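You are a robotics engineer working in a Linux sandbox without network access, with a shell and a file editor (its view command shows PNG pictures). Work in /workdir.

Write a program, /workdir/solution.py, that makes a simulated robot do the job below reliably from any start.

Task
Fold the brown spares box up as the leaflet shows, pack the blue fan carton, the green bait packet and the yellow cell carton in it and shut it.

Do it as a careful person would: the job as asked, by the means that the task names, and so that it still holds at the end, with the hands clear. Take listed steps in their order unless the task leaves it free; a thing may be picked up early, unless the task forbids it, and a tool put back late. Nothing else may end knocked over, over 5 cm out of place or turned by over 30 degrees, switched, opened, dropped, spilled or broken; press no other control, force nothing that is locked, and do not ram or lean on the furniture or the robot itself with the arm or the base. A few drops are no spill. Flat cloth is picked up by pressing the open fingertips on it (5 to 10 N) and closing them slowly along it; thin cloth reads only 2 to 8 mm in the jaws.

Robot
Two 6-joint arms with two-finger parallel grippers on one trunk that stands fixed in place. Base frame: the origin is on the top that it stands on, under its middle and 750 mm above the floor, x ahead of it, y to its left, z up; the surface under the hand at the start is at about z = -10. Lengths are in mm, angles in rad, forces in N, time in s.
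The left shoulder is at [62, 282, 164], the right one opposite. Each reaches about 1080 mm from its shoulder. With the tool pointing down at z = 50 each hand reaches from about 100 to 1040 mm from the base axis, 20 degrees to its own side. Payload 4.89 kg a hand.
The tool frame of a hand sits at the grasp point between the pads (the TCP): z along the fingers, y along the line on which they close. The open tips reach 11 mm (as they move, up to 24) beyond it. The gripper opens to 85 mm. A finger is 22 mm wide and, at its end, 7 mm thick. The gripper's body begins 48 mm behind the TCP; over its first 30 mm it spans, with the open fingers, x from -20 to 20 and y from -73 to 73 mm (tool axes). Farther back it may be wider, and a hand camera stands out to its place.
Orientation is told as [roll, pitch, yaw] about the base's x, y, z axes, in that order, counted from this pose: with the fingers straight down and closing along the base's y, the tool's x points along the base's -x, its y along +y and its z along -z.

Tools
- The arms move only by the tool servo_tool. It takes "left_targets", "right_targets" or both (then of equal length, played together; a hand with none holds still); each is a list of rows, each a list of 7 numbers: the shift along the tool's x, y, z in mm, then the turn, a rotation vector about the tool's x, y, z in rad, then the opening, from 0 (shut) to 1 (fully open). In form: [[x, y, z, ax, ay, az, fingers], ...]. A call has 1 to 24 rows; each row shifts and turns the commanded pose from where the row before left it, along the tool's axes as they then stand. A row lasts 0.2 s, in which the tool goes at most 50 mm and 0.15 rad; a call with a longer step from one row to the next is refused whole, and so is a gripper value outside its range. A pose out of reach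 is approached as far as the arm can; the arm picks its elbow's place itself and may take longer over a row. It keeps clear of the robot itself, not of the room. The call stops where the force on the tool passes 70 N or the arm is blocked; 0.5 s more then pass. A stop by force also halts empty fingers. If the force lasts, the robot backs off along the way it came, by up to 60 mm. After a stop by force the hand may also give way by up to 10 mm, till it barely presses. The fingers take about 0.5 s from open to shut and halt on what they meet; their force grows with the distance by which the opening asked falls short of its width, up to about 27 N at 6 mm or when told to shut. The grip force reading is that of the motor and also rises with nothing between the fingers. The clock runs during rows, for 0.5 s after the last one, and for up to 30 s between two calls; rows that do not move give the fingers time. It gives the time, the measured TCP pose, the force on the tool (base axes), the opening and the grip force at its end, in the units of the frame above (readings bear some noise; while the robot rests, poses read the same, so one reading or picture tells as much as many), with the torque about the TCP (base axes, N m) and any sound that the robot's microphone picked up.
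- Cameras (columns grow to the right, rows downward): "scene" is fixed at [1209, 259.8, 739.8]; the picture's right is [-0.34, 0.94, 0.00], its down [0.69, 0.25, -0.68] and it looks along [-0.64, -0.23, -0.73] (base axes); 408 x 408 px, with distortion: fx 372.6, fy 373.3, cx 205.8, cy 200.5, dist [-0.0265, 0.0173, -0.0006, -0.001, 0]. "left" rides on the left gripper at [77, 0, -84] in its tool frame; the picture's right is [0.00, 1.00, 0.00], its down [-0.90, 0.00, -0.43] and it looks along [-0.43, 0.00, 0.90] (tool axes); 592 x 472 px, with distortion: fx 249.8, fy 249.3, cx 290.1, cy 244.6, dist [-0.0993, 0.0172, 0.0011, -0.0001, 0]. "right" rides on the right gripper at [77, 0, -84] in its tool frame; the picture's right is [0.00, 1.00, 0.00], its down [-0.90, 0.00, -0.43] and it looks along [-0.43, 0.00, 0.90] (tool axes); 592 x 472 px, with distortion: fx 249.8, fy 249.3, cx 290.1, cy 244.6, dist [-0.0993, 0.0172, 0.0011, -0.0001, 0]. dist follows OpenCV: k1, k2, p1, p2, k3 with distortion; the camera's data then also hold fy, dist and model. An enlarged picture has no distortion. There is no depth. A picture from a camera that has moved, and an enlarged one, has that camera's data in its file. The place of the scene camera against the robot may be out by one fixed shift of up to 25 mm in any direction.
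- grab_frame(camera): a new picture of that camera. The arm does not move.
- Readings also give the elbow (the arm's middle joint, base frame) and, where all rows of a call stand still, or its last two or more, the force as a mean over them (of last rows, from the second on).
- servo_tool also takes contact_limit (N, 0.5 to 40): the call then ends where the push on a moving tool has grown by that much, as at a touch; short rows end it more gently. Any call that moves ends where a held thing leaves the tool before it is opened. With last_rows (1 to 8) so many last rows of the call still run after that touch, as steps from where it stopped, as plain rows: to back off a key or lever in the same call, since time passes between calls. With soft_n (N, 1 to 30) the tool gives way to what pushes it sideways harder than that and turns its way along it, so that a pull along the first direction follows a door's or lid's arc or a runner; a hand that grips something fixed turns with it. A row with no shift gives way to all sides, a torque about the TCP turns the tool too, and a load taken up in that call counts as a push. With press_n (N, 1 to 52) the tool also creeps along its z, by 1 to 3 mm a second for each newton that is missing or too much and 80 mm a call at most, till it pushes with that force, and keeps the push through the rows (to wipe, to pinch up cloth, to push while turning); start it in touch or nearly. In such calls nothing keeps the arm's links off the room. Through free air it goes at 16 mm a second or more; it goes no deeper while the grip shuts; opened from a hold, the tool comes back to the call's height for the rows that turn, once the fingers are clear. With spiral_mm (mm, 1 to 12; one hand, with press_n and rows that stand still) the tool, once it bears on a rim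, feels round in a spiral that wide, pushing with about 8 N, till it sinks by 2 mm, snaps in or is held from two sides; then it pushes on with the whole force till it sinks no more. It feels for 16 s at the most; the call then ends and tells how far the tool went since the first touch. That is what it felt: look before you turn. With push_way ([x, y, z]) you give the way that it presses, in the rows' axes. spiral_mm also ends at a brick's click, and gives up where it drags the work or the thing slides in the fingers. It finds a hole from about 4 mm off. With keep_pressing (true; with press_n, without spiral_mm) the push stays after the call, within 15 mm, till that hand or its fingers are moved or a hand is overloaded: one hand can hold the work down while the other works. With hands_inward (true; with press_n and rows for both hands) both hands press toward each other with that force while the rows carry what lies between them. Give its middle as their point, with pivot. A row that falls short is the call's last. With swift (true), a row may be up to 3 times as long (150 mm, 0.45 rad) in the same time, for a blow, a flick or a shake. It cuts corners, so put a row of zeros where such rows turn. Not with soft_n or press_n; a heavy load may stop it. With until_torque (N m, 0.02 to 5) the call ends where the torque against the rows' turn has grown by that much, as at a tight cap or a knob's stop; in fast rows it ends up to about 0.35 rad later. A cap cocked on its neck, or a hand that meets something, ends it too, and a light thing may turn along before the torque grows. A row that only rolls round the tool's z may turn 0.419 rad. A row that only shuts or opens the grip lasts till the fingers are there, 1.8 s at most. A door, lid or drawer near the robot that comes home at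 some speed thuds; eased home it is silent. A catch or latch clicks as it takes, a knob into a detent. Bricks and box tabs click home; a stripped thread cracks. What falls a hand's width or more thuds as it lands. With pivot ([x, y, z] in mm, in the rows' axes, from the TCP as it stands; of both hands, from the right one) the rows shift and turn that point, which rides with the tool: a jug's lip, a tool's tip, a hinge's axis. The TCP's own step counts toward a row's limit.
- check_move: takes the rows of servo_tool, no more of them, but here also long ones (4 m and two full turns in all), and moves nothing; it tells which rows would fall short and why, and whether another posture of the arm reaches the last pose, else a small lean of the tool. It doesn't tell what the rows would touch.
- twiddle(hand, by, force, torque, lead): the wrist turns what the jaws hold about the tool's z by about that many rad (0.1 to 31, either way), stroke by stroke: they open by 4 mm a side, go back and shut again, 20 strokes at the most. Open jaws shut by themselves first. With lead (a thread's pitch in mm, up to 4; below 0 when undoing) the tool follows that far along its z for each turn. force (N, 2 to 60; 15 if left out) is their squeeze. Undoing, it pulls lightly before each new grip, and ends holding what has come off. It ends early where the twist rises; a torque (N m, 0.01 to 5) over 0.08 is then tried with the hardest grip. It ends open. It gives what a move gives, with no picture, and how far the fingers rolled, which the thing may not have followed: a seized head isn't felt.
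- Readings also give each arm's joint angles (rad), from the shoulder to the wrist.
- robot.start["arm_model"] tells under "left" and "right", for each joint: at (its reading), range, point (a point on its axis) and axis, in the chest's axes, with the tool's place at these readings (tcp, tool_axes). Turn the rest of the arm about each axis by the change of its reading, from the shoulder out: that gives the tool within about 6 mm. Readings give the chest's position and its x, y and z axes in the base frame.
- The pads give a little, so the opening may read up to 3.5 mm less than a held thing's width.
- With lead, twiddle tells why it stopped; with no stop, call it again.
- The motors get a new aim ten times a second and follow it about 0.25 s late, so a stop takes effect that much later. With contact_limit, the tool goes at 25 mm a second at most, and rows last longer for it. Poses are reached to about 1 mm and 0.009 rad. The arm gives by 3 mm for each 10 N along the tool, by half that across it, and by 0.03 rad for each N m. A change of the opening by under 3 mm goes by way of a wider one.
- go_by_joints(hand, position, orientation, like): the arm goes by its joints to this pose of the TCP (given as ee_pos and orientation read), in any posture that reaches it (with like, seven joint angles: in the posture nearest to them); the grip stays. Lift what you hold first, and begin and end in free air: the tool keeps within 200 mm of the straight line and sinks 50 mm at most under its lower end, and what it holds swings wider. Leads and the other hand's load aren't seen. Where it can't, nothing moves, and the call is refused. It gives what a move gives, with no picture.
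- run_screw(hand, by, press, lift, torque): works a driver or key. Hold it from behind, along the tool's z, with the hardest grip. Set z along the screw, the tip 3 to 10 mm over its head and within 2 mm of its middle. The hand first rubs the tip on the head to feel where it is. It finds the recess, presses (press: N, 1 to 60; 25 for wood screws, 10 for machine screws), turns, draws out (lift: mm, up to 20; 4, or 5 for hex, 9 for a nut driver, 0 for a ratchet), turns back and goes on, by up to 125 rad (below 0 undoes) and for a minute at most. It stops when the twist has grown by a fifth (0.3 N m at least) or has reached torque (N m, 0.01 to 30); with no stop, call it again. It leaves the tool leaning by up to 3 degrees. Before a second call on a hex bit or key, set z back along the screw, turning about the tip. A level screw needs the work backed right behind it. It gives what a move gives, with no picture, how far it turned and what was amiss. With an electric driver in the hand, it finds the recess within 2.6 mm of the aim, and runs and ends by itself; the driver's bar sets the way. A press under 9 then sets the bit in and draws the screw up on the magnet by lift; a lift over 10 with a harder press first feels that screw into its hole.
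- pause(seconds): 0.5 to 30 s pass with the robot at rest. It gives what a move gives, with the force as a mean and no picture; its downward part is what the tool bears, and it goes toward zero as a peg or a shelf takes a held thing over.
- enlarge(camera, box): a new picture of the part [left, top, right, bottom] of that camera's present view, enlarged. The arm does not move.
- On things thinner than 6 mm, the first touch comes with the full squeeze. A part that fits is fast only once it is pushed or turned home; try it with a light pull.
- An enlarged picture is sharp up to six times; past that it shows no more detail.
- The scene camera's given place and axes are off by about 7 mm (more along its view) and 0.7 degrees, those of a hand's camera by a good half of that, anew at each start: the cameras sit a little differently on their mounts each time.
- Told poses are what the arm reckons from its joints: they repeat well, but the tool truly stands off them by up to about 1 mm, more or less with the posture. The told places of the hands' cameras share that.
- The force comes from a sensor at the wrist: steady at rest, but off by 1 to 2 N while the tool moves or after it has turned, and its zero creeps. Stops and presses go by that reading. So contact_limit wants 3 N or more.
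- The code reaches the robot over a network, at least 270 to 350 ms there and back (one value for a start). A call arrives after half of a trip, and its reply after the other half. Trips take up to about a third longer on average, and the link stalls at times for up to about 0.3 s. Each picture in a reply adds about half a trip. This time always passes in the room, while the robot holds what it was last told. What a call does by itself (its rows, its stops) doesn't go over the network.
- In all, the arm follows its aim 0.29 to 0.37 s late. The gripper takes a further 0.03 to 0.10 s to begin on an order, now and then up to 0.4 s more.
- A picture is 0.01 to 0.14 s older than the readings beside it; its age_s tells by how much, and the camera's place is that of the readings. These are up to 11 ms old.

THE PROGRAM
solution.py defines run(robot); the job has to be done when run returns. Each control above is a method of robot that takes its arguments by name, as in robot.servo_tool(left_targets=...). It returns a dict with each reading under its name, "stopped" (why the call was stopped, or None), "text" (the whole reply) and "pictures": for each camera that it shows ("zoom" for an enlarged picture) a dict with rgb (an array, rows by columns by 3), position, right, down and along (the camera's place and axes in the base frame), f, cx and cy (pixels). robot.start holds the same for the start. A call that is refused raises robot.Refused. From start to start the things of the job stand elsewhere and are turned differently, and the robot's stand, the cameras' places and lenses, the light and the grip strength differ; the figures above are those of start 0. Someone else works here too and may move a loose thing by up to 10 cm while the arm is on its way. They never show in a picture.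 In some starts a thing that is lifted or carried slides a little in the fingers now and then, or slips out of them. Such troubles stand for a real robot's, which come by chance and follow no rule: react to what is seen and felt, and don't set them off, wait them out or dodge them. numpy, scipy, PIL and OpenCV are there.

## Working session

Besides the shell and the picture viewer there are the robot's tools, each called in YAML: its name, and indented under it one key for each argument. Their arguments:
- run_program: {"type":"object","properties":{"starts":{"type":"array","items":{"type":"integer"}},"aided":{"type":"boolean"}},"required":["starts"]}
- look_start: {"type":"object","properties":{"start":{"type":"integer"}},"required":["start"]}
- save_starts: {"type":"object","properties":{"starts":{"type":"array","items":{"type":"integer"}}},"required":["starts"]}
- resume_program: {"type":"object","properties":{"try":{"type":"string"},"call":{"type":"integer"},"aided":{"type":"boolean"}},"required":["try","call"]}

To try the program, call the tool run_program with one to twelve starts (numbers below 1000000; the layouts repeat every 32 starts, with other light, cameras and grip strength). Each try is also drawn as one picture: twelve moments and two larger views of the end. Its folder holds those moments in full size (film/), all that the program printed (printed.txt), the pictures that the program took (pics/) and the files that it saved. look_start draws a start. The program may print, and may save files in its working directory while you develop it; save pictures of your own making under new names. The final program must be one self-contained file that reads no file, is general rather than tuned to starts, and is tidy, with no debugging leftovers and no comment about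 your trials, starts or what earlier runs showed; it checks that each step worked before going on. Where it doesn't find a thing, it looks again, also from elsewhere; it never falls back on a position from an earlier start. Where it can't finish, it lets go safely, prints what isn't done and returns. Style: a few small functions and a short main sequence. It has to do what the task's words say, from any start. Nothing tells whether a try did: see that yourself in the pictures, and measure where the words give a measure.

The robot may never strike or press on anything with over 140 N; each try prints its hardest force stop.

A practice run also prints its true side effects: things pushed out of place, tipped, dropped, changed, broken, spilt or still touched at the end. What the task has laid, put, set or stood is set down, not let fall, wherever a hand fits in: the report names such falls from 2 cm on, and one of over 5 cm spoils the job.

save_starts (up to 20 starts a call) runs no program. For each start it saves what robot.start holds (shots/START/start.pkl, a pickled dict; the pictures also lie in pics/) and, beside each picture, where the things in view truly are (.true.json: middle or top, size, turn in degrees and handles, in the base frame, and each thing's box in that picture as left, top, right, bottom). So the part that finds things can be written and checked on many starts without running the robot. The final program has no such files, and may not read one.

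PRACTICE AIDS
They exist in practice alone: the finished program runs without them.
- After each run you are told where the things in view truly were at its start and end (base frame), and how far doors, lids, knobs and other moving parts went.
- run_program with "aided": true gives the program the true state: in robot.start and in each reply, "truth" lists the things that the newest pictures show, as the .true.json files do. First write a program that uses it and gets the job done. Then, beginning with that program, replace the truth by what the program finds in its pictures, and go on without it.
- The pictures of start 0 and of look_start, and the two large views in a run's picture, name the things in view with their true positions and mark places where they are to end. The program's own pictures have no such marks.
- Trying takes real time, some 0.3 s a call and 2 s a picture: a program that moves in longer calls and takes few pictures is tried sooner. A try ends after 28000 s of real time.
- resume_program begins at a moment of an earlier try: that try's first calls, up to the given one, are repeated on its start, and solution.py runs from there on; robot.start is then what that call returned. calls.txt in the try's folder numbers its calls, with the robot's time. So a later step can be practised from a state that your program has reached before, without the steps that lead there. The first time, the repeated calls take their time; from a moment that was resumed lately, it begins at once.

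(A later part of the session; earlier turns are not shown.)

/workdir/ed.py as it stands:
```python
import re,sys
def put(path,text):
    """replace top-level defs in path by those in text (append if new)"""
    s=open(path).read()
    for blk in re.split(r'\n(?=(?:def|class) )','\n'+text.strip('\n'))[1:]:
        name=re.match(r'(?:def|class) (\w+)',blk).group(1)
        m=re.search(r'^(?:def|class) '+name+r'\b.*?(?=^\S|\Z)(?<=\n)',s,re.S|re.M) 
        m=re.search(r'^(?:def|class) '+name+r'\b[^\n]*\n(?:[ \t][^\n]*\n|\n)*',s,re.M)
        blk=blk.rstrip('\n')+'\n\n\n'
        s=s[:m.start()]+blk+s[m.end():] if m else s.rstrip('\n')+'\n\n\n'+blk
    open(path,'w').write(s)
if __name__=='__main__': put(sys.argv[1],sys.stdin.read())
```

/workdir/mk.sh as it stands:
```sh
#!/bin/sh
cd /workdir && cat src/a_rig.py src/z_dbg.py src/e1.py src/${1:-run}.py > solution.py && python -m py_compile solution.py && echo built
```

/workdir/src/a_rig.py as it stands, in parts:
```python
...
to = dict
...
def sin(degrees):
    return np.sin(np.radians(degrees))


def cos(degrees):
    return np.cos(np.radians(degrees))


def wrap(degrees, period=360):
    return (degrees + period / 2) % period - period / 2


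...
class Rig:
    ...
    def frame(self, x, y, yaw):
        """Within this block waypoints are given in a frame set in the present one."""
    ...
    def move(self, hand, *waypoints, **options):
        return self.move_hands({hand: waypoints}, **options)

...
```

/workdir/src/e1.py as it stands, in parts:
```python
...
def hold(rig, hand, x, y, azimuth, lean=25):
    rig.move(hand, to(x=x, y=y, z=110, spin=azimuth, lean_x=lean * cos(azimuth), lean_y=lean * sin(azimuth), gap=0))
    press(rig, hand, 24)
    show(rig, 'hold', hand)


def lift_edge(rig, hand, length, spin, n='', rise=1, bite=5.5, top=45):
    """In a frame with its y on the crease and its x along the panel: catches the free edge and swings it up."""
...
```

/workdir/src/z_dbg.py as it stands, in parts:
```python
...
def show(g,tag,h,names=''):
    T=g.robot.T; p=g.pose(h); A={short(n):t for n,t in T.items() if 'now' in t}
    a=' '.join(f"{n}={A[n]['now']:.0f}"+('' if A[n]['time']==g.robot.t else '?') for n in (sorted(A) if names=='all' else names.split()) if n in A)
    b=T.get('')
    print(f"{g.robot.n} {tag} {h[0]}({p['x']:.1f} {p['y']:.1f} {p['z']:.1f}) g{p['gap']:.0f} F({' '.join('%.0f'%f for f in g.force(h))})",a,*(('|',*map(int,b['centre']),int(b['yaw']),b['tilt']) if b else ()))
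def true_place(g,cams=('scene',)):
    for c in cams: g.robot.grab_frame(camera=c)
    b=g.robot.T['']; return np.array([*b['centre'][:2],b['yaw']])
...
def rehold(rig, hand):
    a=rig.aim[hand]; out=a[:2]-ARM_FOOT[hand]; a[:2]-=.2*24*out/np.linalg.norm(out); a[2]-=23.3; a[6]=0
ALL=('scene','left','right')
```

```bash
cd /workdir && ls runs/037_start25/pics | tail; cat > src/run.py <<'E'
def main(rig):
    rehold(rig,'left'); rig.place = true_place(rig, ALL)
    N='fw wt iw ls rs lfe rfe'
    def jaws(outer, inner, z, lean=0):
        gap = (inner - outer) / cos(lean)
        return to(y=(outer + inner) / 2, z=z - gap / 2 * sin(lean), lean_y=-lean, gap=gap)
    for w in (jaws(-63,-41,16), jaws(-63,-45,17), jaws(-63,-49,18), to(y=-58.3, z=19, gap=0), to(z=21), to(z=17), to(z=14), to(z=11), to(z=16, gap=14), to(gap=30)):
        rig.move('right', w, step=3, rest=1); show(rig, '', 'right', N); print(rig.state['right_grip_force'])
    rig.place = true_place(rig, ALL)
E
./mk.sh
```

```text
091_right.json
091_right.png
098_right.json
098_right.png
130_scene.json
130_scene.png
131_left.json
131_left.png
132_right.json
132_right.png
built
```

resume_program:
  try: "037_start25"
  call: 91
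  aided: true

```text
start 25: the program ran to its end; ended at 277 s after 17 calls; force stops 0; side effects: spares box is still touched; picture: runs/038_start25/film.png
truly, at the start (base frame, mm): brown spares box middle [703.0, 31.0, -8.0], turned -90.0 degrees; blue fan carton middle [313.0, -34.0, 11.0], turned -82.0 degrees; brown spares box inside top [704.0, 31.0, -7.0], turned -90.0 degrees; green bait packet middle [397.0, -18.0, 11.0], turned -79.0 degrees; yellow cell carton middle [480.0, -2.0, 12.0], turned -76.0 degrees; brown spares box right front ear middle [615.0, -73.0, -8.0], turned to -0.0 degrees (shut 90.0, open 0.0); brown spares box left front ear middle [616.0, 135.0, -8.0], turned to -0.0 degrees (shut 90.0, open 0.0); narrow parts board middle [397.0, -18.0, -4.0], turned -79.0 degrees; brown spares box left side middle [703.0, 135.0, -8.0], turned to -0.0 degrees (shut 90.0, open 0.0); brown spares box right side middle [702.0, -73.0, -8.0], turned to -0.0 degrees (shut 90.0, open 0.0); brown spares box inner wall middle [567.0, 31.0, -8.0], turned to 0.0 degrees (shut 90.0, open 0.0); brown spares box wall top middle [592.0, 31.0, -8.0], turned to -0.0 degrees (shut 90.0, open 0.0); brown spares box front wall middle [618.0, 31.0, -8.0], turned to -0.0 degrees (shut 90.0, open 0.0); box leaflet middle [864.0, -276.0, 123.0], turned 174.0 degrees; brown spares box left back ear middle [787.0, 135.0, -8.0], turned to 0.0 degrees (shut 90.0, open 0.0); brown spares box right back ear middle [786.0, -73.0, -8.0], turned to 0.0 degrees (shut 90.0, open 0.0)
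truly, at the end (base frame, mm): brown spares box middle [719.0, 130.0, -9.0], turned -20.0 degrees; blue fan carton middle [313.0, -34.0, 11.0], turned -82.0 degrees; brown spares box inside top [719.0, 131.0, -7.0], turned -20.0 degrees; green bait packet middle [397.0, -18.0, 11.0], turned -79.0 degrees; yellow cell carton middle [480.0, -2.0, 12.0], turned -76.0 degrees; brown spares box wall top middle [699.0, 75.0, 37.0], turned to 80.6 degrees (shut 90.0, open 0.0); brown spares box inner wall middle [701.0, 78.0, 15.0], turned to 98.4 degrees (shut 90.0, open 0.0); brown spares box front wall middle [698.0, 72.0, 14.0], turned to 89.4 degrees (shut 90.0, open 0.0); brown spares box back wall middle [747.0, 209.0, -8.0], turned to 1.6 degrees (shut 90.0, open 0.0); brown spares box left front ear middle [649.0, 93.0, 14.0], turned to 89.6 degrees (shut 90.0, open 0.0); brown spares box right front ear middle [749.0, 57.0, 14.0], turned to 89.6 degrees (shut 90.0, open 0.0); brown spares box right back ear middle [795.0, 173.0, 14.0], turned to 70.9 degrees (shut 90.0, open 0.0); brown spares box left back ear middle [687.0, 213.0, 14.0], turned to 69.0 degrees (shut 90.0, open 0.0); brown spares box right side middle [796.0, 103.0, 14.0], turned to 89.9 degrees (shut 90.0, open 0.0); brown spares box left side middle [642.0, 157.0, 14.0], turned to 89.9 degrees (shut 90.0, open 0.0); brown spares box lid middle [774.0, 284.0, -6.0], turned to -0.2 degrees (shut 90.0, open 0.0)
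truly, parts that move: brown spares box right front ear turns from 90 (shut) to 0 (open) degrees: -0 at the start, -0 to 96.4 on the way, 89.6 at the end; brown spares box left front ear turns from 90 (shut) to 0 (open) degrees: -0 at the start, -0 to 95 on the way, 89.6 at the end; brown spares box left side turns from 90 (shut) to 0 (open) degrees: -0 at the start, -0 to 90.1 on the way, 89.9 at the end; brown spares box right side turns from 90 (shut) to 0 (open) degrees: -0 at the start, -0 to 90.1 on the way, 89.9 at the end; brown spares box inner wall turns from 90 (shut) to 0 (open) degrees: 0 at the start, 0 to 109.1 on the way, 98.4 at the end; brown spares box wall top turns from 90 (shut) to 0 (open) degrees: -0 at the start, -0 to 98.5 on the way, 80.6 at the end; brown spares box front wall turns from 90 (shut) to 0 (open) degrees: -0 at the start, -0.1 to 90.6 on the way, 89.4 at the end; brown spares box left back ear turns from 90 (shut) to 0 (open) degrees: 0 at the start, 0 to 69 on the way, 69 at the end
  ! 4 ['stopped in row 3 (right hand): the held thing left the tool; the commanded pose is now the measured one']
5  r(-0.4 -52.0 16.3) g23 F(-1 1 -0) fw=90 wt=98 iw=56 ls=90 rs=90 lfe=90 rfe=90? | 719 130 -9 -20 0
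3.0
6  r(-0.5 -53.4 16.4) g21 F(2 1 -1) fw=89 wt=97 iw=61 ls=90 rs=90 lfe=90 rfe=90? | 719 130 -9 -20 0
10.8
7  r(-0.7 -54.0 16.6) g20 F(1 5 -2) fw=89 wt=91 iw=70 ls=90 rs=90 lfe=90 rfe=90? | 719 130 -9 -20 0
22.0
8  r(-0.3 -58.6 19.4) g9 F(-1 -2 0) fw=90 wt=71 iw=109 ls=90 rs=90 lfe=90 rfe=90? | 719 130 -9 -20 0
40.2
9  r(-0.3 -58.6 19.4) g9 F(-1 1 -4) fw=90 wt=71 iw=109 ls=90 rs=90 lfe=90 rfe=90? | 719 130 -9 -20 0
40.2
10  r(-0.2 -58.6 19.4) g9 F(-2 -1 2) fw=90 wt=71 iw=109 ls=90 rs=90 lfe=90 rfe=90? | 719 130 -9 -20 0
40.0
11  r(-0.2 -58.5 19.4) g9 F(-3 -2 10) fw=90 wt=72 iw=109 ls=90 rs=90 lfe=90 rfe=90? | 719 130 -9 -20 0
39.8
12  r(-0.2 -58.4 19.3) g9 F(-5 -5 17) fw=90 wt=72 iw=108 ls=90 rs=90 lfe=90 rfe=90? | 719 130 -9 -20 0
40.1
  ! 13 ['heard: click, click']
13  r(-0.6 -58.5 15.6) g14 F(-1 -1 -0) fw=89 wt=81 iw=98 ls=90 rs=90 lfe=90 rfe=90? | 719 130 -9 -20 0
0.1
14  r(-0.5 -58.6 16.5) g30 F(-1 -0 -0) fw=89 wt=81 iw=98 ls=90 rs=90 lfe=90 rfe=90? | 719 130 -9 -20 0
0.1
```

```bash
cd /workdir
python ed.py src/e1.py <<'E'
def fold_flap(rig, x, y, out, n, deep):
    with rig.frame(x, y, out):
        c = lift_edge(rig, 'left', 37, min((0, 180), key=lambda a: abs(wrap(a + rig.place[2] - 110))), n, bite=6.5)
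        rig.move('left', *[to(x=c + u, z=z) for u, z in ((18, 29), (0, 29), (-12, 28), (-24, 22), (-32, 14), (-36, deep))], step=5)
        rig.robot.grab_frame(camera='left')
        rig.robot.pause(seconds=8); show(rig, 'over', 'left', n)
        rig.move('left', to(x=c - 10, z=32), to(x=c + 10, z=36), to(z=80), step=8); show(rig, 'rel', 'left', n)

def carry_tray(rig, place):
    grip = to(x=0, y=-58.3, z=19, spin=180, lean_x=0, lean_y=0, gap=0)
    rig.move('right', to(grip, z=80, gap=35), to(z=19))
    rig.move('right', to(grip, gap=24), to(gap=14), grip, rest=3); show(rig, 'grip', 'right', 'fw wt iw')
    rig.place = np.array(place, float)
    rig.move('right', grip, step=15); show(rig, 'carry', 'right', 'fw wt iw')
    rig.move('right', to(gap=14), to(gap=24), to(gap=35), rest=3)
    rig.move('right', to(z=110))
E
cat > src/run.py <<'E'
def main(rig):
    rehold(rig,'left'); rig.place = true_place(rig, ALL)
    N='fw wt iw ls rs lfe rfe'
    rig.move('right', to(z=60), to(y=-53, gap=0), rest=3)
    rig.move('right', to(z=42), step=4, rest=1); show(rig, 'seat', 'right', N)
    rig.move('right', to(z=70)); show(rig, 'seat', 'right', N)
    rig.move('left', to(z=120), to(y=160))
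    carry_tray(rig, (720, 20, -20))
    rig.place = true_place(rig, ALL)
    hold(rig, 'right', 0, 135, 270, 30)
    rig.place = true_place(rig, ALL)
    fold_flap(rig, 77, 178, 0, 'rlw', 8)
    fold_flap(rig, -77, 178, 180, 'llw', 4)
    fold_flap(rig, 0, 219.8, 90, 'tf lf', 1)
    rig.place = true_place(rig, ALL); show(rig, 'end', 'left', 'all')
E
./mk.sh
```

```text
built
```

resume_program:
  try: "038_start25"
  call: 105
  aided: true

```text
start 25: the program ran to its end; ended at 399 s after 45 calls; force stops 0; side effects: spares box lid is still touched; picture: runs/039_start25/film.png
truly, at the start (base frame, mm): brown spares box middle [703.0, 31.0, -8.0], turned -90.0 degrees; blue fan carton middle [313.0, -34.0, 11.0], turned -82.0 degrees; brown spares box inside top [704.0, 31.0, -7.0], turned -90.0 degrees; green bait packet middle [397.0, -18.0, 11.0], turned -79.0 degrees; yellow cell carton middle [480.0, -2.0, 12.0], turned -76.0 degrees; brown spares box right front ear middle [615.0, -73.0, -8.0], turned to -0.0 degrees (shut 90.0, open 0.0); brown spares box left front ear middle [616.0, 135.0, -8.0], turned to -0.0 degrees (shut 90.0, open 0.0); narrow parts board middle [397.0, -18.0, -4.0], turned -79.0 degrees; brown spares box left side middle [703.0, 135.0, -8.0], turned to -0.0 degrees (shut 90.0, open 0.0); brown spares box right side middle [702.0, -73.0, -8.0], turned to -0.0 degrees (shut 90.0, open 0.0); brown spares box inner wall middle [567.0, 31.0, -8.0], turned to 0.0 degrees (shut 90.0, open 0.0); brown spares box wall top middle [592.0, 31.0, -8.0], turned to -0.0 degrees (shut 90.0, open 0.0); brown spares box front wall middle [618.0, 31.0, -8.0], turned to -0.0 degrees (shut 90.0, open 0.0); box leaflet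 middle [864.0, -276.0, 123.0], turned 174.0 degrees; brown spares box left back ear middle [787.0, 135.0, -8.0], turned to 0.0 degrees (shut 90.0, open 0.0); brown spares box right back ear middle [786.0, -73.0, -8.0], turned to 0.0 degrees (shut 90.0, open 0.0)
truly, at the end (base frame, mm): brown spares box middle [717.0, 19.0, -8.0], turned -20.0 degrees; blue fan carton middle [313.0, -34.0, 11.0], turned -82.0 degrees; green bait packet middle [397.0, -18.0, 11.0], turned -79.0 degrees; yellow cell carton middle [480.0, -2.0, 12.0], turned -76.0 degrees; brown spares box back wall middle [746.0, 98.0, -9.0], turned to -0.2 degrees (shut 90.0, open 0.0); brown spares box lid middle [773.0, 172.0, -9.0], turned to 0.3 degrees (shut 90.0, open 0.0); brown spares box left back ear middle [686.0, 102.0, 14.0], turned to 68.8 degrees (shut 90.0, open 0.0); brown spares box right back ear middle [794.0, 61.0, 14.0], turned to 70.8 degrees (shut 90.0, open 0.0); brown spares box left lid wing middle [706.0, 200.0, 8.0], turned to 103.0 degrees (shut 90.0, open 0.0); brown spares box lid flap middle [791.0, 221.0, 9.0], turned to 103.1 degrees (shut 90.0, open 0.0); brown spares box right lid wing middle [843.0, 149.0, 8.0], turned to 103.0 degrees (shut 90.0, open 0.0); brown spares box left side middle [641.0, 47.0, 14.0], turned to 89.8 degrees (shut 90.0, open 0.0); brown spares box right side middle [794.0, -10.0, 14.0], turned to 89.8 degrees (shut 90.0, open 0.0); brown spares box inner wall middle [698.0, -33.0, 15.0], turned to 97.6 degrees (shut 90.0, open 0.0); brown spares box wall top middle [697.0, -36.0, 37.0], turned to 81.3 degrees (shut 90.0, open 0.0); narrow parts board middle [397.0, -18.0, -4.0], turned -79.0 degrees
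truly, parts that move: brown spares box right front ear turns from 90 (shut) to 0 (open) degrees: -0 at the start, -0 to 89.6 on the way, 89.6 at the end; brown spares box left front ear turns from 90 (shut) to 0 (open) degrees: -0 at the start, -0 to 89.9 on the way, 89.6 at the end; brown spares box left side turns from 90 (shut) to 0 (open) degrees: -0 at the start, -0 to 90.1 on the way, 89.8 at the end; brown spares box right side turns from 90 (shut) to 0 (open) degrees: -0 at the start, -0 to 90.1 on the way, 89.8 at the end; brown spares box inner wall turns from 90 (shut) to 0 (open) degrees: 0 at the start, 0 to 109.1 on the way, 97.6 at the end; brown spares box wall top turns from 90 (shut) to 0 (open) degrees: -0 at the start, -0 to 98.2 on the way, 81.3 at the end; brown spares box front wall turns from 90 (shut) to 0 (open) degrees: -0 at the start, -0 to 90.4 on the way, 89.4 at the end; brown spares box left back ear turns from 90 (shut) to 0 (open) degrees: 0 at the start, 0 to 69 on the way, 68.8 at the end
5 seat r(-1.3 -52.2 47.6) g0 F(-2 1 11) fw=90 wt=81 iw=98 ls=90 rs=90 lfe=90 rfe=90 | 719 130 -9 -20 0
6 seat r(-1.6 -53.1 69.4) g0 F(-1 -1 -0) fw=89 wt=81 iw=98 ls=90 rs=90 lfe=90 rfe=90 | 719 130 -9 -20 0
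9 grip r(-0.6 -58.1 18.6) g10 F(-1 -0 0) fw=90 wt=82 iw=99 | 717 131 -8 -20 0
10 carry r(-1.1 -58.2 18.7) g10 F(-1 0 -0) fw=90 wt=82 iw=99 | 718 21 -8 -20 0
18 hold r(-0.1 134.5 7.8) g0 F(3 4 37)  | 718 21 -8 -20 0
23 edge l(48.6 -1.5 0.2) g0 F(8 0 14) rlw=0 | 717 21 -8 -20 0
24 top l(39.9 -0.9 19.8) g0 F(17 3 4) rlw=32 | 717 21 -8 -20 0
27 over l(-23.8 -2.0 7.3) g0 F(4 -1 5) rlw=172 | 717 21 -8 -20 0
28 rel l(23.5 -3.2 74.3) g0 F(-0 0 -1) rlw=103 | 717 21 -8 -20 0
30 edge l(49.4 1.1 -2.9) g0 F(16 -2 6) llw=-0 | 717 21 -8 -20 0
31 top l(37.2 1.6 21.6) g0 F(10 -1 4) llw=47 | 718 20 -8 -20 0
34 over l(-22.5 2.0 7.6) g0 F(9 1 12) llw=172 | 718 20 -8 -20 0
35 rel l(21.2 2.9 79.6) g0 F(0 0 -1) llw=103 | 718 20 -8 -20 0
37 edge l(46.8 0.7 -4.5) g0 F(11 -1 -3) lf=0 | 718 20 -8 -20 0
38 top l(31.9 -0.8 20.7) g0 F(7 0 0) lf=53 | 717 19 -8 -20 0
41 over l(-25.4 -0.3 7.5) g0 F(9 4 14) lf=172 | 717 19 -8 -20 0
42 rel l(16.8 -1.2 78.2) g0 F(1 1 -3) lf=103 | 717 19 -8 -20 0
45 end l(1.5 238.8 78.2) g0 F(-1 1 -3) bw=-0 fw=89? iw=98 l=0 lbe=69 lf=103 lfe=90? llw=103 ls=90 rbe=71 rfe=90? rlw=103 rs=90 wt=81 | 717 19 -8 -20 0
```

View /workdir/runs/039_start25/film.png

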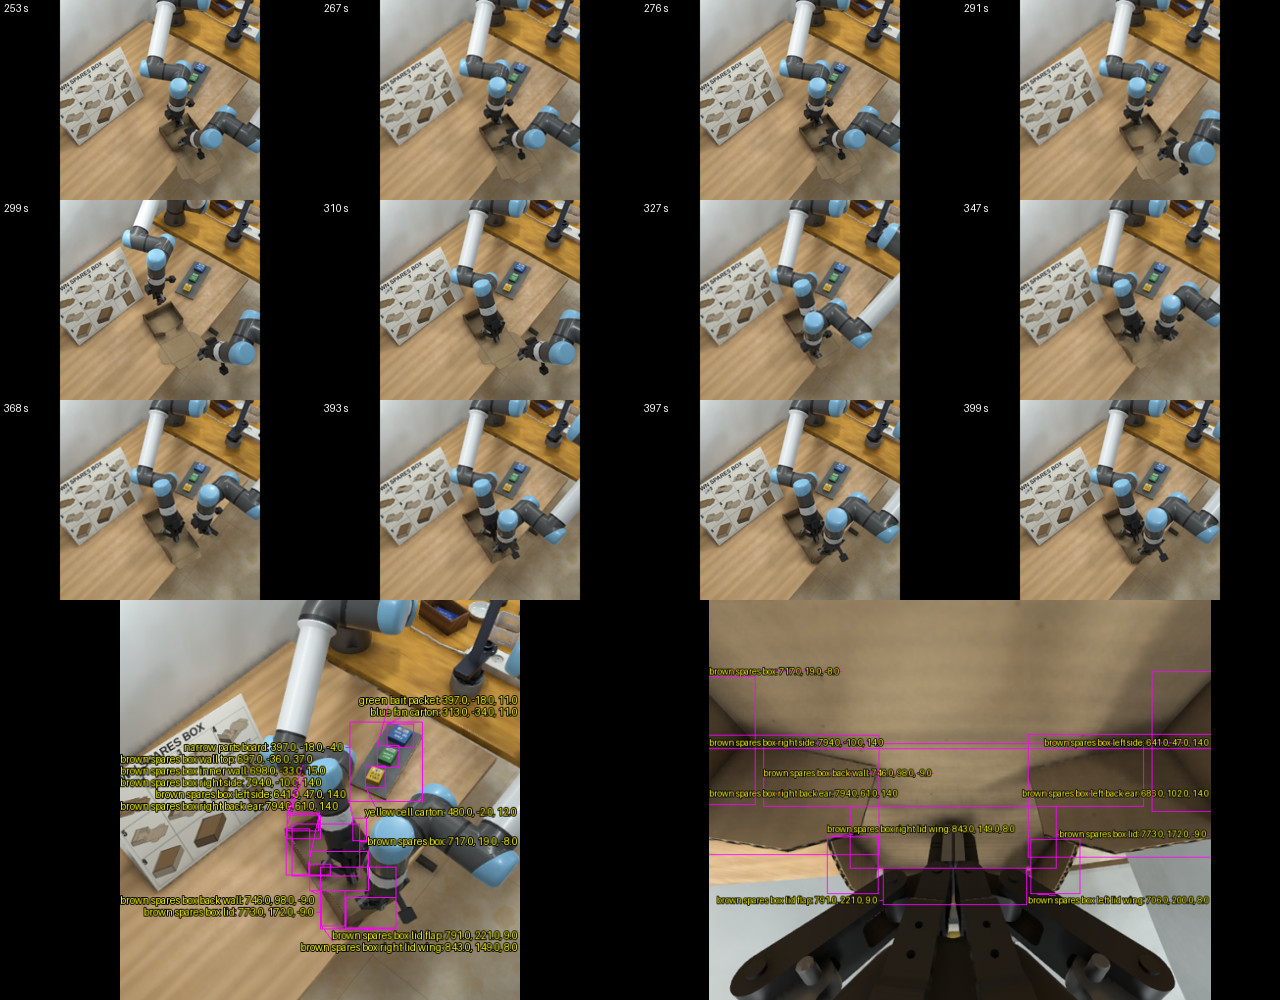

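```bash
cd /workdir
python ed.py src/e1.py <<'E'
def shut(rig):
    N='bw l lf llw rlw lbe rbe fw'
    rig.move('right', to(z=130), to(x=0, y=-67, z=110, spin=270, lean_x=0, lean_y=0, gap=0), to(z=56))
    rig.move('right', to(z=48), to(y=-69, z=37), step=4, rest=1); show(rig, 'top', 'right', 'fw wt iw')
    with rig.frame(0, 61.6, 90):
        rig.move('left', to(x=190, y=0, z=80, spin=0, lean_x=0, lean_y=0, gap=0), to(z=8))
        rig.move('left', to(z=-2), to(x=160 + 11 - 3), step=3, rest=1); show(rig, 'edge', 'left', N)
        for a in (10, 20, 30, 40):
            rig.move('left', to(x=11 + 157 * cos(a), z=157 * sin(a) - 2), step=6); show(rig, a, 'left', N)
        for a, r in ((55, 150), (70, 145), (85, 140), (98, 138)):
            rig.move('left', to(x=11 + r * cos(a), z=r * sin(a), lean_x=25), step=10); show(rig, a, 'left', N)
        rig.robot.grab_frame(camera='left'); rig.robot.grab_frame(camera='right')
        for a, r in ((115, 90), (130, 88), (145, 86), (155, 86), (160, 86), (165, 86), (170, 86), (175, 86), (180, 86), (183, 86)):
            rig.move('left', to(x=10 * sin(a) - 10 + r * cos(a), z=48 + 4.6 + r * sin(a), lean_x=35), step=10); show(rig, a, 'left', N)
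        rig.robot.pause(seconds=8)
        rig.move('left', to(z=62), step=3); show(rig, 'rel', 'left', N)
        rig.move('left', to(x=-40, z=170), step=10); show(rig, 'rel', 'left', N)
E
cat > src/run.py <<'E'
def main(rig):
    rehold(rig,'right'); rig.place = true_place(rig, ALL)
    shut(rig)
    rig.place = true_place(rig, ALL); show(rig, 'end', 'left', 'all')
E
./mk.sh
```

```text
built
```

resume_program:
  try: "039_start25"
  call: 150
  aided: true

```text
start 25: the program ran to its end; ended at 459 s after 33 calls; force stops 0; side effects: spares box roll is still touched; picture: runs/040_start25/film.png
truly, at the start (base frame, mm): brown spares box middle [703.0, 31.0, -8.0], turned -90.0 degrees; blue fan carton middle [313.0, -34.0, 11.0], turned -82.0 degrees; brown spares box inside top [704.0, 31.0, -7.0], turned -90.0 degrees; green bait packet middle [397.0, -18.0, 11.0], turned -79.0 degrees; yellow cell carton middle [480.0, -2.0, 12.0], turned -76.0 degrees; brown spares box right front ear middle [615.0, -73.0, -8.0], turned to -0.0 degrees (shut 90.0, open 0.0); brown spares box left front ear middle [616.0, 135.0, -8.0], turned to -0.0 degrees (shut 90.0, open 0.0); narrow parts board middle [397.0, -18.0, -4.0], turned -79.0 degrees; brown spares box left side middle [703.0, 135.0, -8.0], turned to -0.0 degrees (shut 90.0, open 0.0); brown spares box right side middle [702.0, -73.0, -8.0], turned to -0.0 degrees (shut 90.0, open 0.0); brown spares box inner wall middle [567.0, 31.0, -8.0], turned to 0.0 degrees (shut 90.0, open 0.0); brown spares box wall top middle [592.0, 31.0, -8.0], turned to -0.0 degrees (shut 90.0, open 0.0); brown spares box front wall middle [618.0, 31.0, -8.0], turned to -0.0 degrees (shut 90.0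, open 0.0); box leaflet middle [864.0, -276.0, 123.0], turned 174.0 degrees; brown spares box left back ear middle [787.0, 135.0, -8.0], turned to 0.0 degrees (shut 90.0, open 0.0); brown spares box right back ear middle [786.0, -73.0, -8.0], turned to 0.0 degrees (shut 90.0, open 0.0)
truly, at the end (base frame, mm): brown spares box middle [717.0, 15.0, -8.0], turned -20.0 degrees; blue fan carton middle [313.0, -34.0, 11.0], turned -82.0 degrees; brown spares box inside top [718.0, 17.0, -7.0], turned -20.0 degrees; green bait packet middle [397.0, -18.0, 11.0], turned -79.0 degrees; yellow cell carton middle [480.0, -2.0, 12.0], turned -76.0 degrees; brown spares box wall top middle [697.0, -40.0, 36.0], turned to 94.9 degrees (shut 90.0, open 0.0); brown spares box front wall middle [696.0, -43.0, 14.0], turned to 89.7 degrees (shut 90.0, open 0.0); brown spares box inner wall middle [699.0, -36.0, 14.0], turned to 84.3 degrees (shut 90.0, open 0.0); brown spares box right front ear middle [747.0, -58.0, 14.0], turned to 89.6 degrees (shut 90.0, open 0.0); brown spares box left front ear middle [648.0, -22.0, 14.0], turned to 89.6 degrees (shut 90.0, open 0.0); brown spares box right side middle [794.0, -13.0, 14.0], turned to 89.9 degrees (shut 90.0, open 0.0); brown spares box left side middle [641.0, 43.0, 14.0], turned to 89.9 degrees (shut 90.0, open 0.0); brown spares box right back ear middle [794.0, 58.0, 14.0], turned to 71.0 degrees (shut 90.0, open 0.0); brown spares box left back ear middle [686.0, 98.0, 14.0], turned to 69.1 degrees (shut 90.0, open 0.0); brown spares box back wall middle [746.0, 94.0, -8.0], turned to -0.0 degrees (shut 90.0, open 0.0); brown spares box left lid wing middle [704.0, 193.0, 16.0], turned to 102.9 degrees (shut 90.0,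 open 0.0)
truly, parts that move: brown spares box right front ear turns from 90 (shut) to 0 (open) degrees: -0 at the start, -0 to 89.6 on the way, 89.6 at the end; brown spares box left front ear turns from 90 (shut) to 0 (open) degrees: -0 at the start, -0 to 89.6 on the way, 89.6 at the end; brown spares box left side turns from 90 (shut) to 0 (open) degrees: -0 at the start, -0 to 89.9 on the way, 89.9 at the end; brown spares box right side turns from 90 (shut) to 0 (open) degrees: -0 at the start, -0 to 89.9 on the way, 89.9 at the end; brown spares box inner wall turns from 90 (shut) to 0 (open) degrees: 0 at the start, 0 to 99 on the way, 84.3 at the end; brown spares box wall top turns from 90 (shut) to 0 (open) degrees: -0 at the start, -0 to 95.7 on the way, 94.9 at the end; brown spares box front wall turns from 90 (shut) to 0 (open) degrees: -0 at the start, -0 to 89.7 on the way, 89.7 at the end; brown spares box left back ear turns from 90 (shut) to 0 (open) degrees: 0 at the start, 0 to 69.3 on the way, 69.1 at the end
op r(-0.3 -63.6 47.9) g0 F(-2 0 15) wt=86 iw=92 | 716 18 -8 -20 0
7 edge l(168.9 -0.1 -1.8) g0 F(6 1 -2) bw=-0 l=0 lf=103 llw=103 rlw=103 lbe=69 rbe=71 | 716 18 -8 -20 0
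8 10 l(166.3 0.1 25.4) g0 F(3 1 -3) bw=6 l=5 lf=103 llw=103 rlw=103 lbe=69 rbe=71 | 716 18 -8 -20 0
9 20 l(158.9 0.2 52.1) g0 F(3 -0 -3) bw=8 l=12 lf=103 llw=103 rlw=103 lbe=69 rbe=71 | 716 17 -7 -20 1
10 30 l(146.6 0.2 77.0) g0 F(3 -0 -3) bw=10 l=23 lf=103 llw=103 rlw=103 lbe=69 rbe=71 | 716 17 -6 -20 2
11 40 l(130.9 -0.3 99.0) g0 F(2 0 -3) bw=10 l=34 lf=103 llw=103 rlw=103 lbe=69 rbe=71 | 716 17 -6 -20 3
12 55 l(96.5 -0.4 123.9) g0 F(1 0 -3) bw=-1 l=8 lf=103 llw=103 rlw=103 lbe=69 rbe=71 | 716 17 -8 -20 0
13 70 l(60.0 -0.4 137.1) g0 F(1 1 -3) bw=-1 l=8 lf=103 llw=103 rlw=103 lbe=69 rbe=71 | 716 17 -8 -20 0
14 85 l(22.5 -0.3 140.3) g0 F(1 1 -2) bw=-1 l=8 lf=103 llw=103 rlw=103 lbe=69 rbe=71 | 716 17 -8 -20 0
15 98 l(-8.9 0.0 137.7) g0 F(1 -0 -2) bw=-1 l=8 lf=103 llw=103 rlw=103 lbe=69 rbe=71 | 716 17 -8 -20 0
18 115 l(-39.2 0.4 135.4) g0 F(1 1 -2) bw=-1 l=8 lf=103? llw=103? rlw=103? lbe=69 rbe=71 fw=89 | 716 17 -8 -20 0
19 130 l(-59.7 -0.0 120.4) g0 F(1 0 -3) bw=-1 l=8 lf=103? llw=103? rlw=103? lbe=69 rbe=71 fw=89 | 716 17 -8 -20 0
20 145 l(-75.1 0.1 102.8) g0 F(1 0 -2) bw=-1 l=8 lf=103? llw=103? rlw=103? lbe=69 rbe=71 fw=89 | 716 17 -8 -20 0
21 155 l(-84.3 0.3 90.2) g0 F(1 0 -2) bw=-1 l=8 lf=103? llw=103? rlw=103? lbe=69 rbe=71 fw=89 | 716 17 -8 -20 0
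22 160 l(-88.0 0.3 82.5) g0 F(1 0 -2) bw=-1 l=8 lf=103? llw=103? rlw=103? lbe=69 rbe=71 fw=89 | 716 17 -8 -20 0
23 165 l(-90.5 -0.0 75.8) g0 F(1 0 -2) bw=-1 l=8 lf=103? llw=103? rlw=103? lbe=69 rbe=71 fw=89 | 716 17 -8 -20 0
24 170 l(-92.5 -0.2 73.7) g0 F(4 1 8) bw=-1 l=8 lf=103? llw=103? rlw=103? lbe=69 rbe=71 fw=89 | 716 17 -7 -20 1
25 175 l(-92.8 -1.2 72.8) g0 F(6 3 22) bw=-1 l=8 lf=103? llw=103? rlw=103? lbe=69 rbe=71 fw=89 | 716 17 -5 -20 3
26 180 l(-92.3 -2.2 71.7) g0 F(9 5 34) bw=-1 l=8 lf=103? llw=103? rlw=103? lbe=69 rbe=71 fw=89 | 716 17 -4 -20 5
27 183 l(-91.9 -3.2 71.0) g0 F(10 5 43) bw=-1 l=8 lf=103? llw=103? rlw=103? lbe=69 rbe=71 fw=89 | 716 16 -3 -20 6
29 rel l(-93.9 -1.6 72.8) g0 F(7 1 18) bw=-1 l=9 lf=103? llw=103? rlw=103? lbe=69 rbe=71 fw=89 | 717 15 -7 -20 1
30 rel l(-40.5 -0.1 171.2) g0 F(0 -0 -2) bw=-0 l=9? lf=103? llw=103 rlw=103? lbe=69 rbe=71 fw=90 | 717 15 -8 -20 0
33 end l(-1.3 24.8 171.2) g0 F(0 0 -2) bw=-0 fw=90 iw=84 l=9? lbe=69 lf=103? lfe=90 llw=103 ls=90 rbe=71 rfe=90 rlw=103? rs=90 wt=95 | 717 15 -8 -20 0
```

```bash
cd /workdir
python ed.py src/e1.py <<'E'
def shut(rig):
    N='bw l lf llw rlw lbe rbe ls'
    rig.move('right', to(z=130), to(x=-85, y=-5, z=110, spin=180, lean_x=-28, lean_y=0, gap=0), to(z=56))
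    rig.move('right', to(z=47), to(x=-86, y=-8, z=30), step=4, rest=1); show(rig, 'top', 'right', 'ls fw wt iw')
    rig.place = true_place(rig, ALL)
    def corner(u, z, lean): return to(x=u + 11 * cos(lean), z=z - 11 * sin(lean), lean_x=lean)
    with rig.frame(-20, 61.6, 90):
        rig.move('left', to(x=190, y=0, z=80, spin=0, lean_x=0, lean_y=0, gap=0), to(z=8))
        rig.move('left', to(z=-2), to(x=160 + 11 - 3), step=3, rest=1); show(rig, 'edge', 'left', N)
        for a in (10, 20, 30):
            rig.move('left', to(x=11 + 156 * cos(a), z=150 * sin(a) - 2), step=6); show(rig, a, 'left', N)
        for w in ((115, 88, 5), (90, 96, 15), (65, 100, 30), (57, 70, 45), (48, 24, 45), (42, 33, 45), (32, 38, 45), (18, 38, 45), (0, 40, 45)):
            rig.move('left', corner(*w), step=10); show(rig, w, 'left', N)
        rig.robot.pause(seconds=8)
        rig.robot.grab_frame(camera='left'); rig.robot.grab_frame(camera='right'); rig.robot.grab_frame(camera='scene')
        for w in ((0, 48, 45), (-8, 55, 45), (-18, 62, 45), (-32, 68, 45), (-45, 70, 45), (-55, 69, 45), (-63, 66, 45)):
            rig.move('left', corner(w[0] - 12, w[1] + 14, 45), step=10); show(rig, w, 'left', N)
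    rig.move('right', to(z=50), step=4); rig.move('right', to(x=-160, y=-60, z=150))
    with rig.frame(-20, 61.6, 90):
        for w in ((-70, 60, 45), (-77, 54, 45), (-82, 48, 45), (-82, 42, 45)):
            rig.move('left', corner(w[0] - 12, w[1] + 14, 45), step=10); show(rig, w, 'left', N)
        rig.robot.pause(seconds=8)
        rig.move('left', to(z=62), step=3); show(rig, 'rel', 'left', N)
        rig.move('left', to(x=-40, z=170), step=10); show(rig, 'rel', 'left', N)
E
./mk.sh
```

```text
built
```

resume_program:
  try: "039_start25"
  call: 150
  aided: true

```text
start 25: the program ran to its end; ended at 482 s after 45 calls; force stops 0; side effects: none; picture: runs/041_start25/film.png
truly, at the start (base frame, mm): brown spares box middle [703.0, 31.0, -8.0], turned -90.0 degrees; blue fan carton middle [313.0, -34.0, 11.0], turned -82.0 degrees; brown spares box inside top [704.0, 31.0, -7.0], turned -90.0 degrees; green bait packet middle [397.0, -18.0, 11.0], turned -79.0 degrees; yellow cell carton middle [480.0, -2.0, 12.0], turned -76.0 degrees; brown spares box right front ear middle [615.0, -73.0, -8.0], turned to -0.0 degrees (shut 90.0, open 0.0); brown spares box left front ear middle [616.0, 135.0, -8.0], turned to -0.0 degrees (shut 90.0, open 0.0); narrow parts board middle [397.0, -18.0, -4.0], turned -79.0 degrees; brown spares box left side middle [703.0, 135.0, -8.0], turned to -0.0 degrees (shut 90.0, open 0.0); brown spares box right side middle [702.0, -73.0, -8.0], turned to -0.0 degrees (shut 90.0, open 0.0); brown spares box inner wall middle [567.0, 31.0, -8.0], turned to 0.0 degrees (shut 90.0, open 0.0); brown spares box wall top middle [592.0, 31.0, -8.0], turned to -0.0 degrees (shut 90.0, open 0.0);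 brown spares box front wall middle [618.0, 31.0, -8.0], turned to -0.0 degrees (shut 90.0, open 0.0); box leaflet middle [864.0, -276.0, 123.0], turned 174.0 degrees; brown spares box left back ear middle [787.0, 135.0, -8.0], turned to 0.0 degrees (shut 90.0, open 0.0); brown spares box right back ear middle [786.0, -73.0, -8.0], turned to 0.0 degrees (shut 90.0, open 0.0)
truly, at the end (base frame, mm): brown spares box middle [674.0, -110.0, -8.0], turned -5.0 degrees; blue fan carton middle [313.0, -34.0, 11.0], turned -82.0 degrees; brown spares box inside top [674.0, -108.0, -7.0], turned -5.0 degrees; green bait packet middle [397.0, -18.0, 11.0], turned -79.0 degrees; yellow cell carton middle [480.0, -2.0, 12.0], turned -76.0 degrees; brown spares box lid flap middle [685.0, 15.0, 114.0], turned to 103.0 degrees (shut 90.0, open 0.0); brown spares box left lid wing middle [611.0, 6.0, 67.0], turned to 102.9 degrees (shut 90.0, open 0.0); brown spares box lid middle [685.0, 14.0, 59.0], turned to 51.1 degrees (shut 90.0, open 0.0); brown spares box right lid wing middle [757.0, -7.0, 67.0], turned to 102.9 degrees (shut 90.0, open 0.0); brown spares box left back ear middle [623.0, -42.0, 14.0], turned to 80.3 degrees (shut 90.0, open 0.0); brown spares box right back ear middle [736.0, -52.0, 15.0], turned to 77.4 degrees (shut 90.0, open 0.0); brown spares box back wall middle [681.0, -27.0, -1.0], turned to 18.5 degrees (shut 90.0, open 0.0); brown spares box left side middle [592.0, -102.0, 14.0], turned to 89.6 degrees (shut 90.0, open 0.0); narrow parts board middle [397.0, -18.0, -4.0], turned -79.0 degrees; brown spares box right side middle [755.0, -118.0, 14.0], turned to 88.6 degrees (shut 90.0, open 0.0); brown spares box wall top middle [668.0,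 -168.0, 37.0], turned to 81.4 degrees (shut 90.0, open 0.0)
truly, parts that move: brown spares box right front ear turns from 90 (shut) to 0 (open) degrees: -0 at the start, -0 to -0 on the way, -0 at the end; brown spares box left front ear turns from 90 (shut) to 0 (open) degrees: -0 at the start, -0 to -0 on the way, -0 at the end; brown spares box left side turns from 90 (shut) to 0 (open) degrees: -0 at the start, -0 to 89.9 on the way, 89.6 at the end; brown spares box right side turns from 90 (shut) to 0 (open) degrees: -0 at the start, -0 to 89.8 on the way, 88.6 at the end; brown spares box inner wall turns from 90 (shut) to 0 (open) degrees: 0 at the start, 0 to 97.6 on the way, 97.6 at the end; brown spares box wall top turns from 90 (shut) to 0 (open) degrees: -0 at the start, -0 to 81.4 on the way, 81.4 at the end; brown spares box front wall turns from 90 (shut) to 0 (open) degrees: -0 at the start, -0 to 89.4 on the way, 89.4 at the end; brown spares box left back ear turns from 90 (shut) to 0 (open) degrees: 0 at the start, 0 to 107.2 on the way, 80.3 at the end
 0 -3) bw=9 l=68 lf=103 llw=103 rlw=103 lbe=69 rbe=71 ls=89 | 715 16 -8 -21 0
17 (57, 70, 45) l(64.6 -0.1 62.3) g0 F(2 -1 -2) bw=9 l=70 lf=103 llw=103 rlw=103 lbe=69 rbe=71 ls=89 | 715 16 -8 -21 0
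18 (48, 24, 45) l(56.4 -0.5 17.2) g0 F(6 -1 -1) bw=5 l=72 lf=103 llw=103 rlw=103 lbe=69 rbe=71 ls=89 | 716 15 -8 -21 0
19 (42, 33, 45) l(49.5 -0.2 24.6) g0 F(6 -1 -4) bw=11 l=81 lf=103 llw=103 rlw=103 lbe=69 rbe=71 ls=89 | 716 14 -7 -22 1
20 (32, 38, 45) l(42.1 -0.8 30.3) g0 F(11 -4 -3) bw=12 l=90 lf=103 llw=103 rlw=103 lbe=70 rbe=71 ls=89 | 716 10 -4 -23 3
21 (18, 38, 45) l(31.1 -2.9 32.5) g0 F(15 -8 -2) bw=12 l=90 lf=103 llw=103 rlw=103 lbe=71 rbe=71 ls=89 | 711 -1 -3 -27 4
22 (0, 40, 45) l(11.2 -2.5 33.4) g0 F(12 -8 -3) bw=13 l=90 lf=103 llw=103 rlw=103 lbe=72 rbe=72 ls=89 | 701 -20 -8 -31 0
27 (0, 48, 45) l(-4.6 0.3 53.8) g0 F(3 -0 -3) bw=33 l=80 lf=103 llw=103 rlw=103 lbe=86 rbe=88 ls=90 | 700 -21 -8 -32 0
28 (-8, 55, 45) l(-11.3 -0.6 61.9) g0 F(5 -1 -3) bw=38 l=79 lf=103 llw=103 rlw=103 lbe=92 rbe=94 ls=90 | 700 -22 -8 -32 0
29 (-18, 62, 45) l(-21.7 -0.1 68.7) g0 F(5 -0 -2) bw=46 l=75 lf=103 llw=103 rlw=103 lbe=107 rbe=108 ls=90 | 700 -22 -8 -32 0
30 (-32, 68, 45) l(-36.6 -0.4 74.4) g0 F(2 0 -3) bw=19 l=60 lf=103 llw=104 rlw=103 lbe=81 rbe=78 ls=90 | 677 -76 -8 -23 0
31 (-45, 70, 45) l(-49.9 -0.0 76.3) g0 F(2 0 -2) bw=20 l=71 lf=103 llw=103 rlw=103 lbe=81 rbe=78 ls=90 | 677 -76 -8 -23 0
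32 (-55, 69, 45) l(-59.4 0.0 75.1) g0 F(2 0 -2) bw=20 l=79 lf=103 llw=103 rlw=103 lbe=82 rbe=78 ls=90 | 678 -75 -8 -23 0
33 (-63, 66, 45) l(-67.9 0.0 72.1) g0 F(2 1 -2) bw=21 l=87 lf=103 llw=103 rlw=103 lbe=82 rbe=79 ls=90 | 678 -76 -8 -23 0
36 (-70, 60, 45) l(-74.8 0.4 66.3) g0 F(2 1 -1) bw=23 l=85 lf=103 llw=103 rlw=103 lbe=82 rbe=80 ls=90 | 674 -81 -8 -19 0
37 (-77, 54, 45) l(-81.4 -0.1 60.5) g0 F(2 0 -1) bw=24 l=85 lf=103 llw=103 rlw=103 lbe=82 rbe=80 ls=90 | 673 -89 -8 -16 0
38 (-82, 48, 45) l(-87.0 -0.1 54.2) g0 F(1 1 -1) bw=24 l=85 lf=103 llw=103 rlw=103 lbe=82 rbe=80 ls=90 | 673 -96 -8 -13 0
39 (-82, 42, 45) l(-86.4 -0.1 48.4) g0 F(2 0 -1) bw=24 l=83 lf=103 llw=103 rlw=103 lbe=82 rbe=80 ls=90 | 673 -99 -8 -11 0
41 rel l(-87.3 0.4 61.5) g0 F(1 1 -2) bw=24 l=67 lf=103 llw=103 rlw=103 lbe=82 rbe=80 ls=90 | 676 -106 -4 -8 4
42 rel l(-39.8 -0.0 169.8) g0 F(1 0 -2) bw=18 l=51 lf=103 llw=103 rlw=103 lbe=80 rbe=77 ls=90 | 674 -110 -8 -5 0
45 end l(17.0 157.4 169.8) g0 F(0 1 -2) bw=18 fw=89? iw=98 l=51 lbe=80 lf=103 llw=103 ls=90 rbe=77 rlw=103 rs=89 wt=81 | 674 -110 -8 -5 0
```

```bash
cd /workdir
python ed.py src/e1.py <<'E'
def carry_tray(rig, place):
    grip = to(x=0, y=-58.3, z=19, spin=180, lean_x=0, lean_y=0, gap=0)
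    rig.move('right', to(grip, z=80, gap=35), to(z=19))
    rig.move('right', to(grip, gap=24), to(gap=14), grip, rest=3); show(rig, 'grip', 'right', 'fw wt iw')
    rig.place = np.array(place, float)
    rig.move('right', grip, step=15); show(rig, 'carry', 'right', 'fw wt iw')

def let_go(rig, hand):
    rig.move(hand, to(gap=14), to(gap=24), to(gap=35), rest=3)
    rig.move(hand, to(z=110))

def raise_back(rig):
    N='bw l lf llw rlw lbe rbe ls'
    def corner(u, z, lean=50): return to(x=u + 11 * cos(lean), z=z - 11 * sin(lean), lean_x=lean)
    with rig.frame(0, 61.6, 90):
        rig.move('left', to(corner(185, 70), y=0, spin=0, lean_y=0, gap=0), corner(175, -22), corner(146, -20))
        for w in ((144, 10), (135, 42), (120, 66), (104, 84), (78, 51), (52, 19), (44, 19), (36, 19), (28, 28), (15, 37), (-2, 39)):
            rig.move('left', corner(*w), step=10); show(rig, w, 'left', N)
        rig.robot.pause(seconds=8)
        rig.move('left', corner(35, 30), step=10); show(rig, 'rel', 'left', N)
        rig.move('left', corner(150, 60))

def shut(rig):
    N='bw l lf llw rlw lbe rbe ls'
    rig.move('right', to(z=130), to(x=0, y=-68, z=110, spin=270, lean_x=0, lean_y=-27, gap=0), to(z=53))
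    rig.move('right', to(z=45), to(y=-70, z=34), step=4, rest=1); show(rig, 'top', 'right', 'ls fw wt iw')
    def lower(u, z, lean): return to(x=u - 42.5 * cos(lean), z=z + 42.5 * sin(lean), lean_x=lean)
    with rig.frame(0, 61.6, 90):
        rig.move('left', to(lower(140, 36, 55), y=0, spin=90, lean_y=0, gap=85))
        for c in ALL: rig.robot.grab_frame(camera=c)
        for w in ((90, 36, 55), (60, 36, 55), (30, 36, 55), (15, 36, 55), (-3, 36, 55), (-3, 28, 50), (-3, 22, 45), (-3, 18, 40), (-3, 16, 35), (-3, 16, 30), (-3, 16, 25), (-1, 13, 22)):
            rig.move('left', lower(*w), step=10); show(rig, w, 'left', N)
        rig.robot.pause(seconds=8)
        rig.move('left', lower(10, 22, 25), step=3); show(rig, 'rel', 'left', N)
        rig.move('left', lower(60, 70, 45), step=10); show(rig, 'rel', 'left', N)
E
cat > src/run.py <<'E'
def main(rig):
    rehold(rig,'right'); rig.place = true_place(rig, ALL)
    rig.move('right', to(z=110)); rig.move('left', to(y=380, z=150))
    carry_tray(rig, (720, 130, -20))
    rig.place = true_place(rig, ALL)
    raise_back(rig)
    let_go(rig, 'right')
    rig.place = true_place(rig, ALL); show(rig, 'end', 'left', 'all')
    shut(rig)
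    rig.place = true_place(rig, ALL); show(rig, 'end', 'left', 'all')
E
./mk.sh
```

```text
built
```

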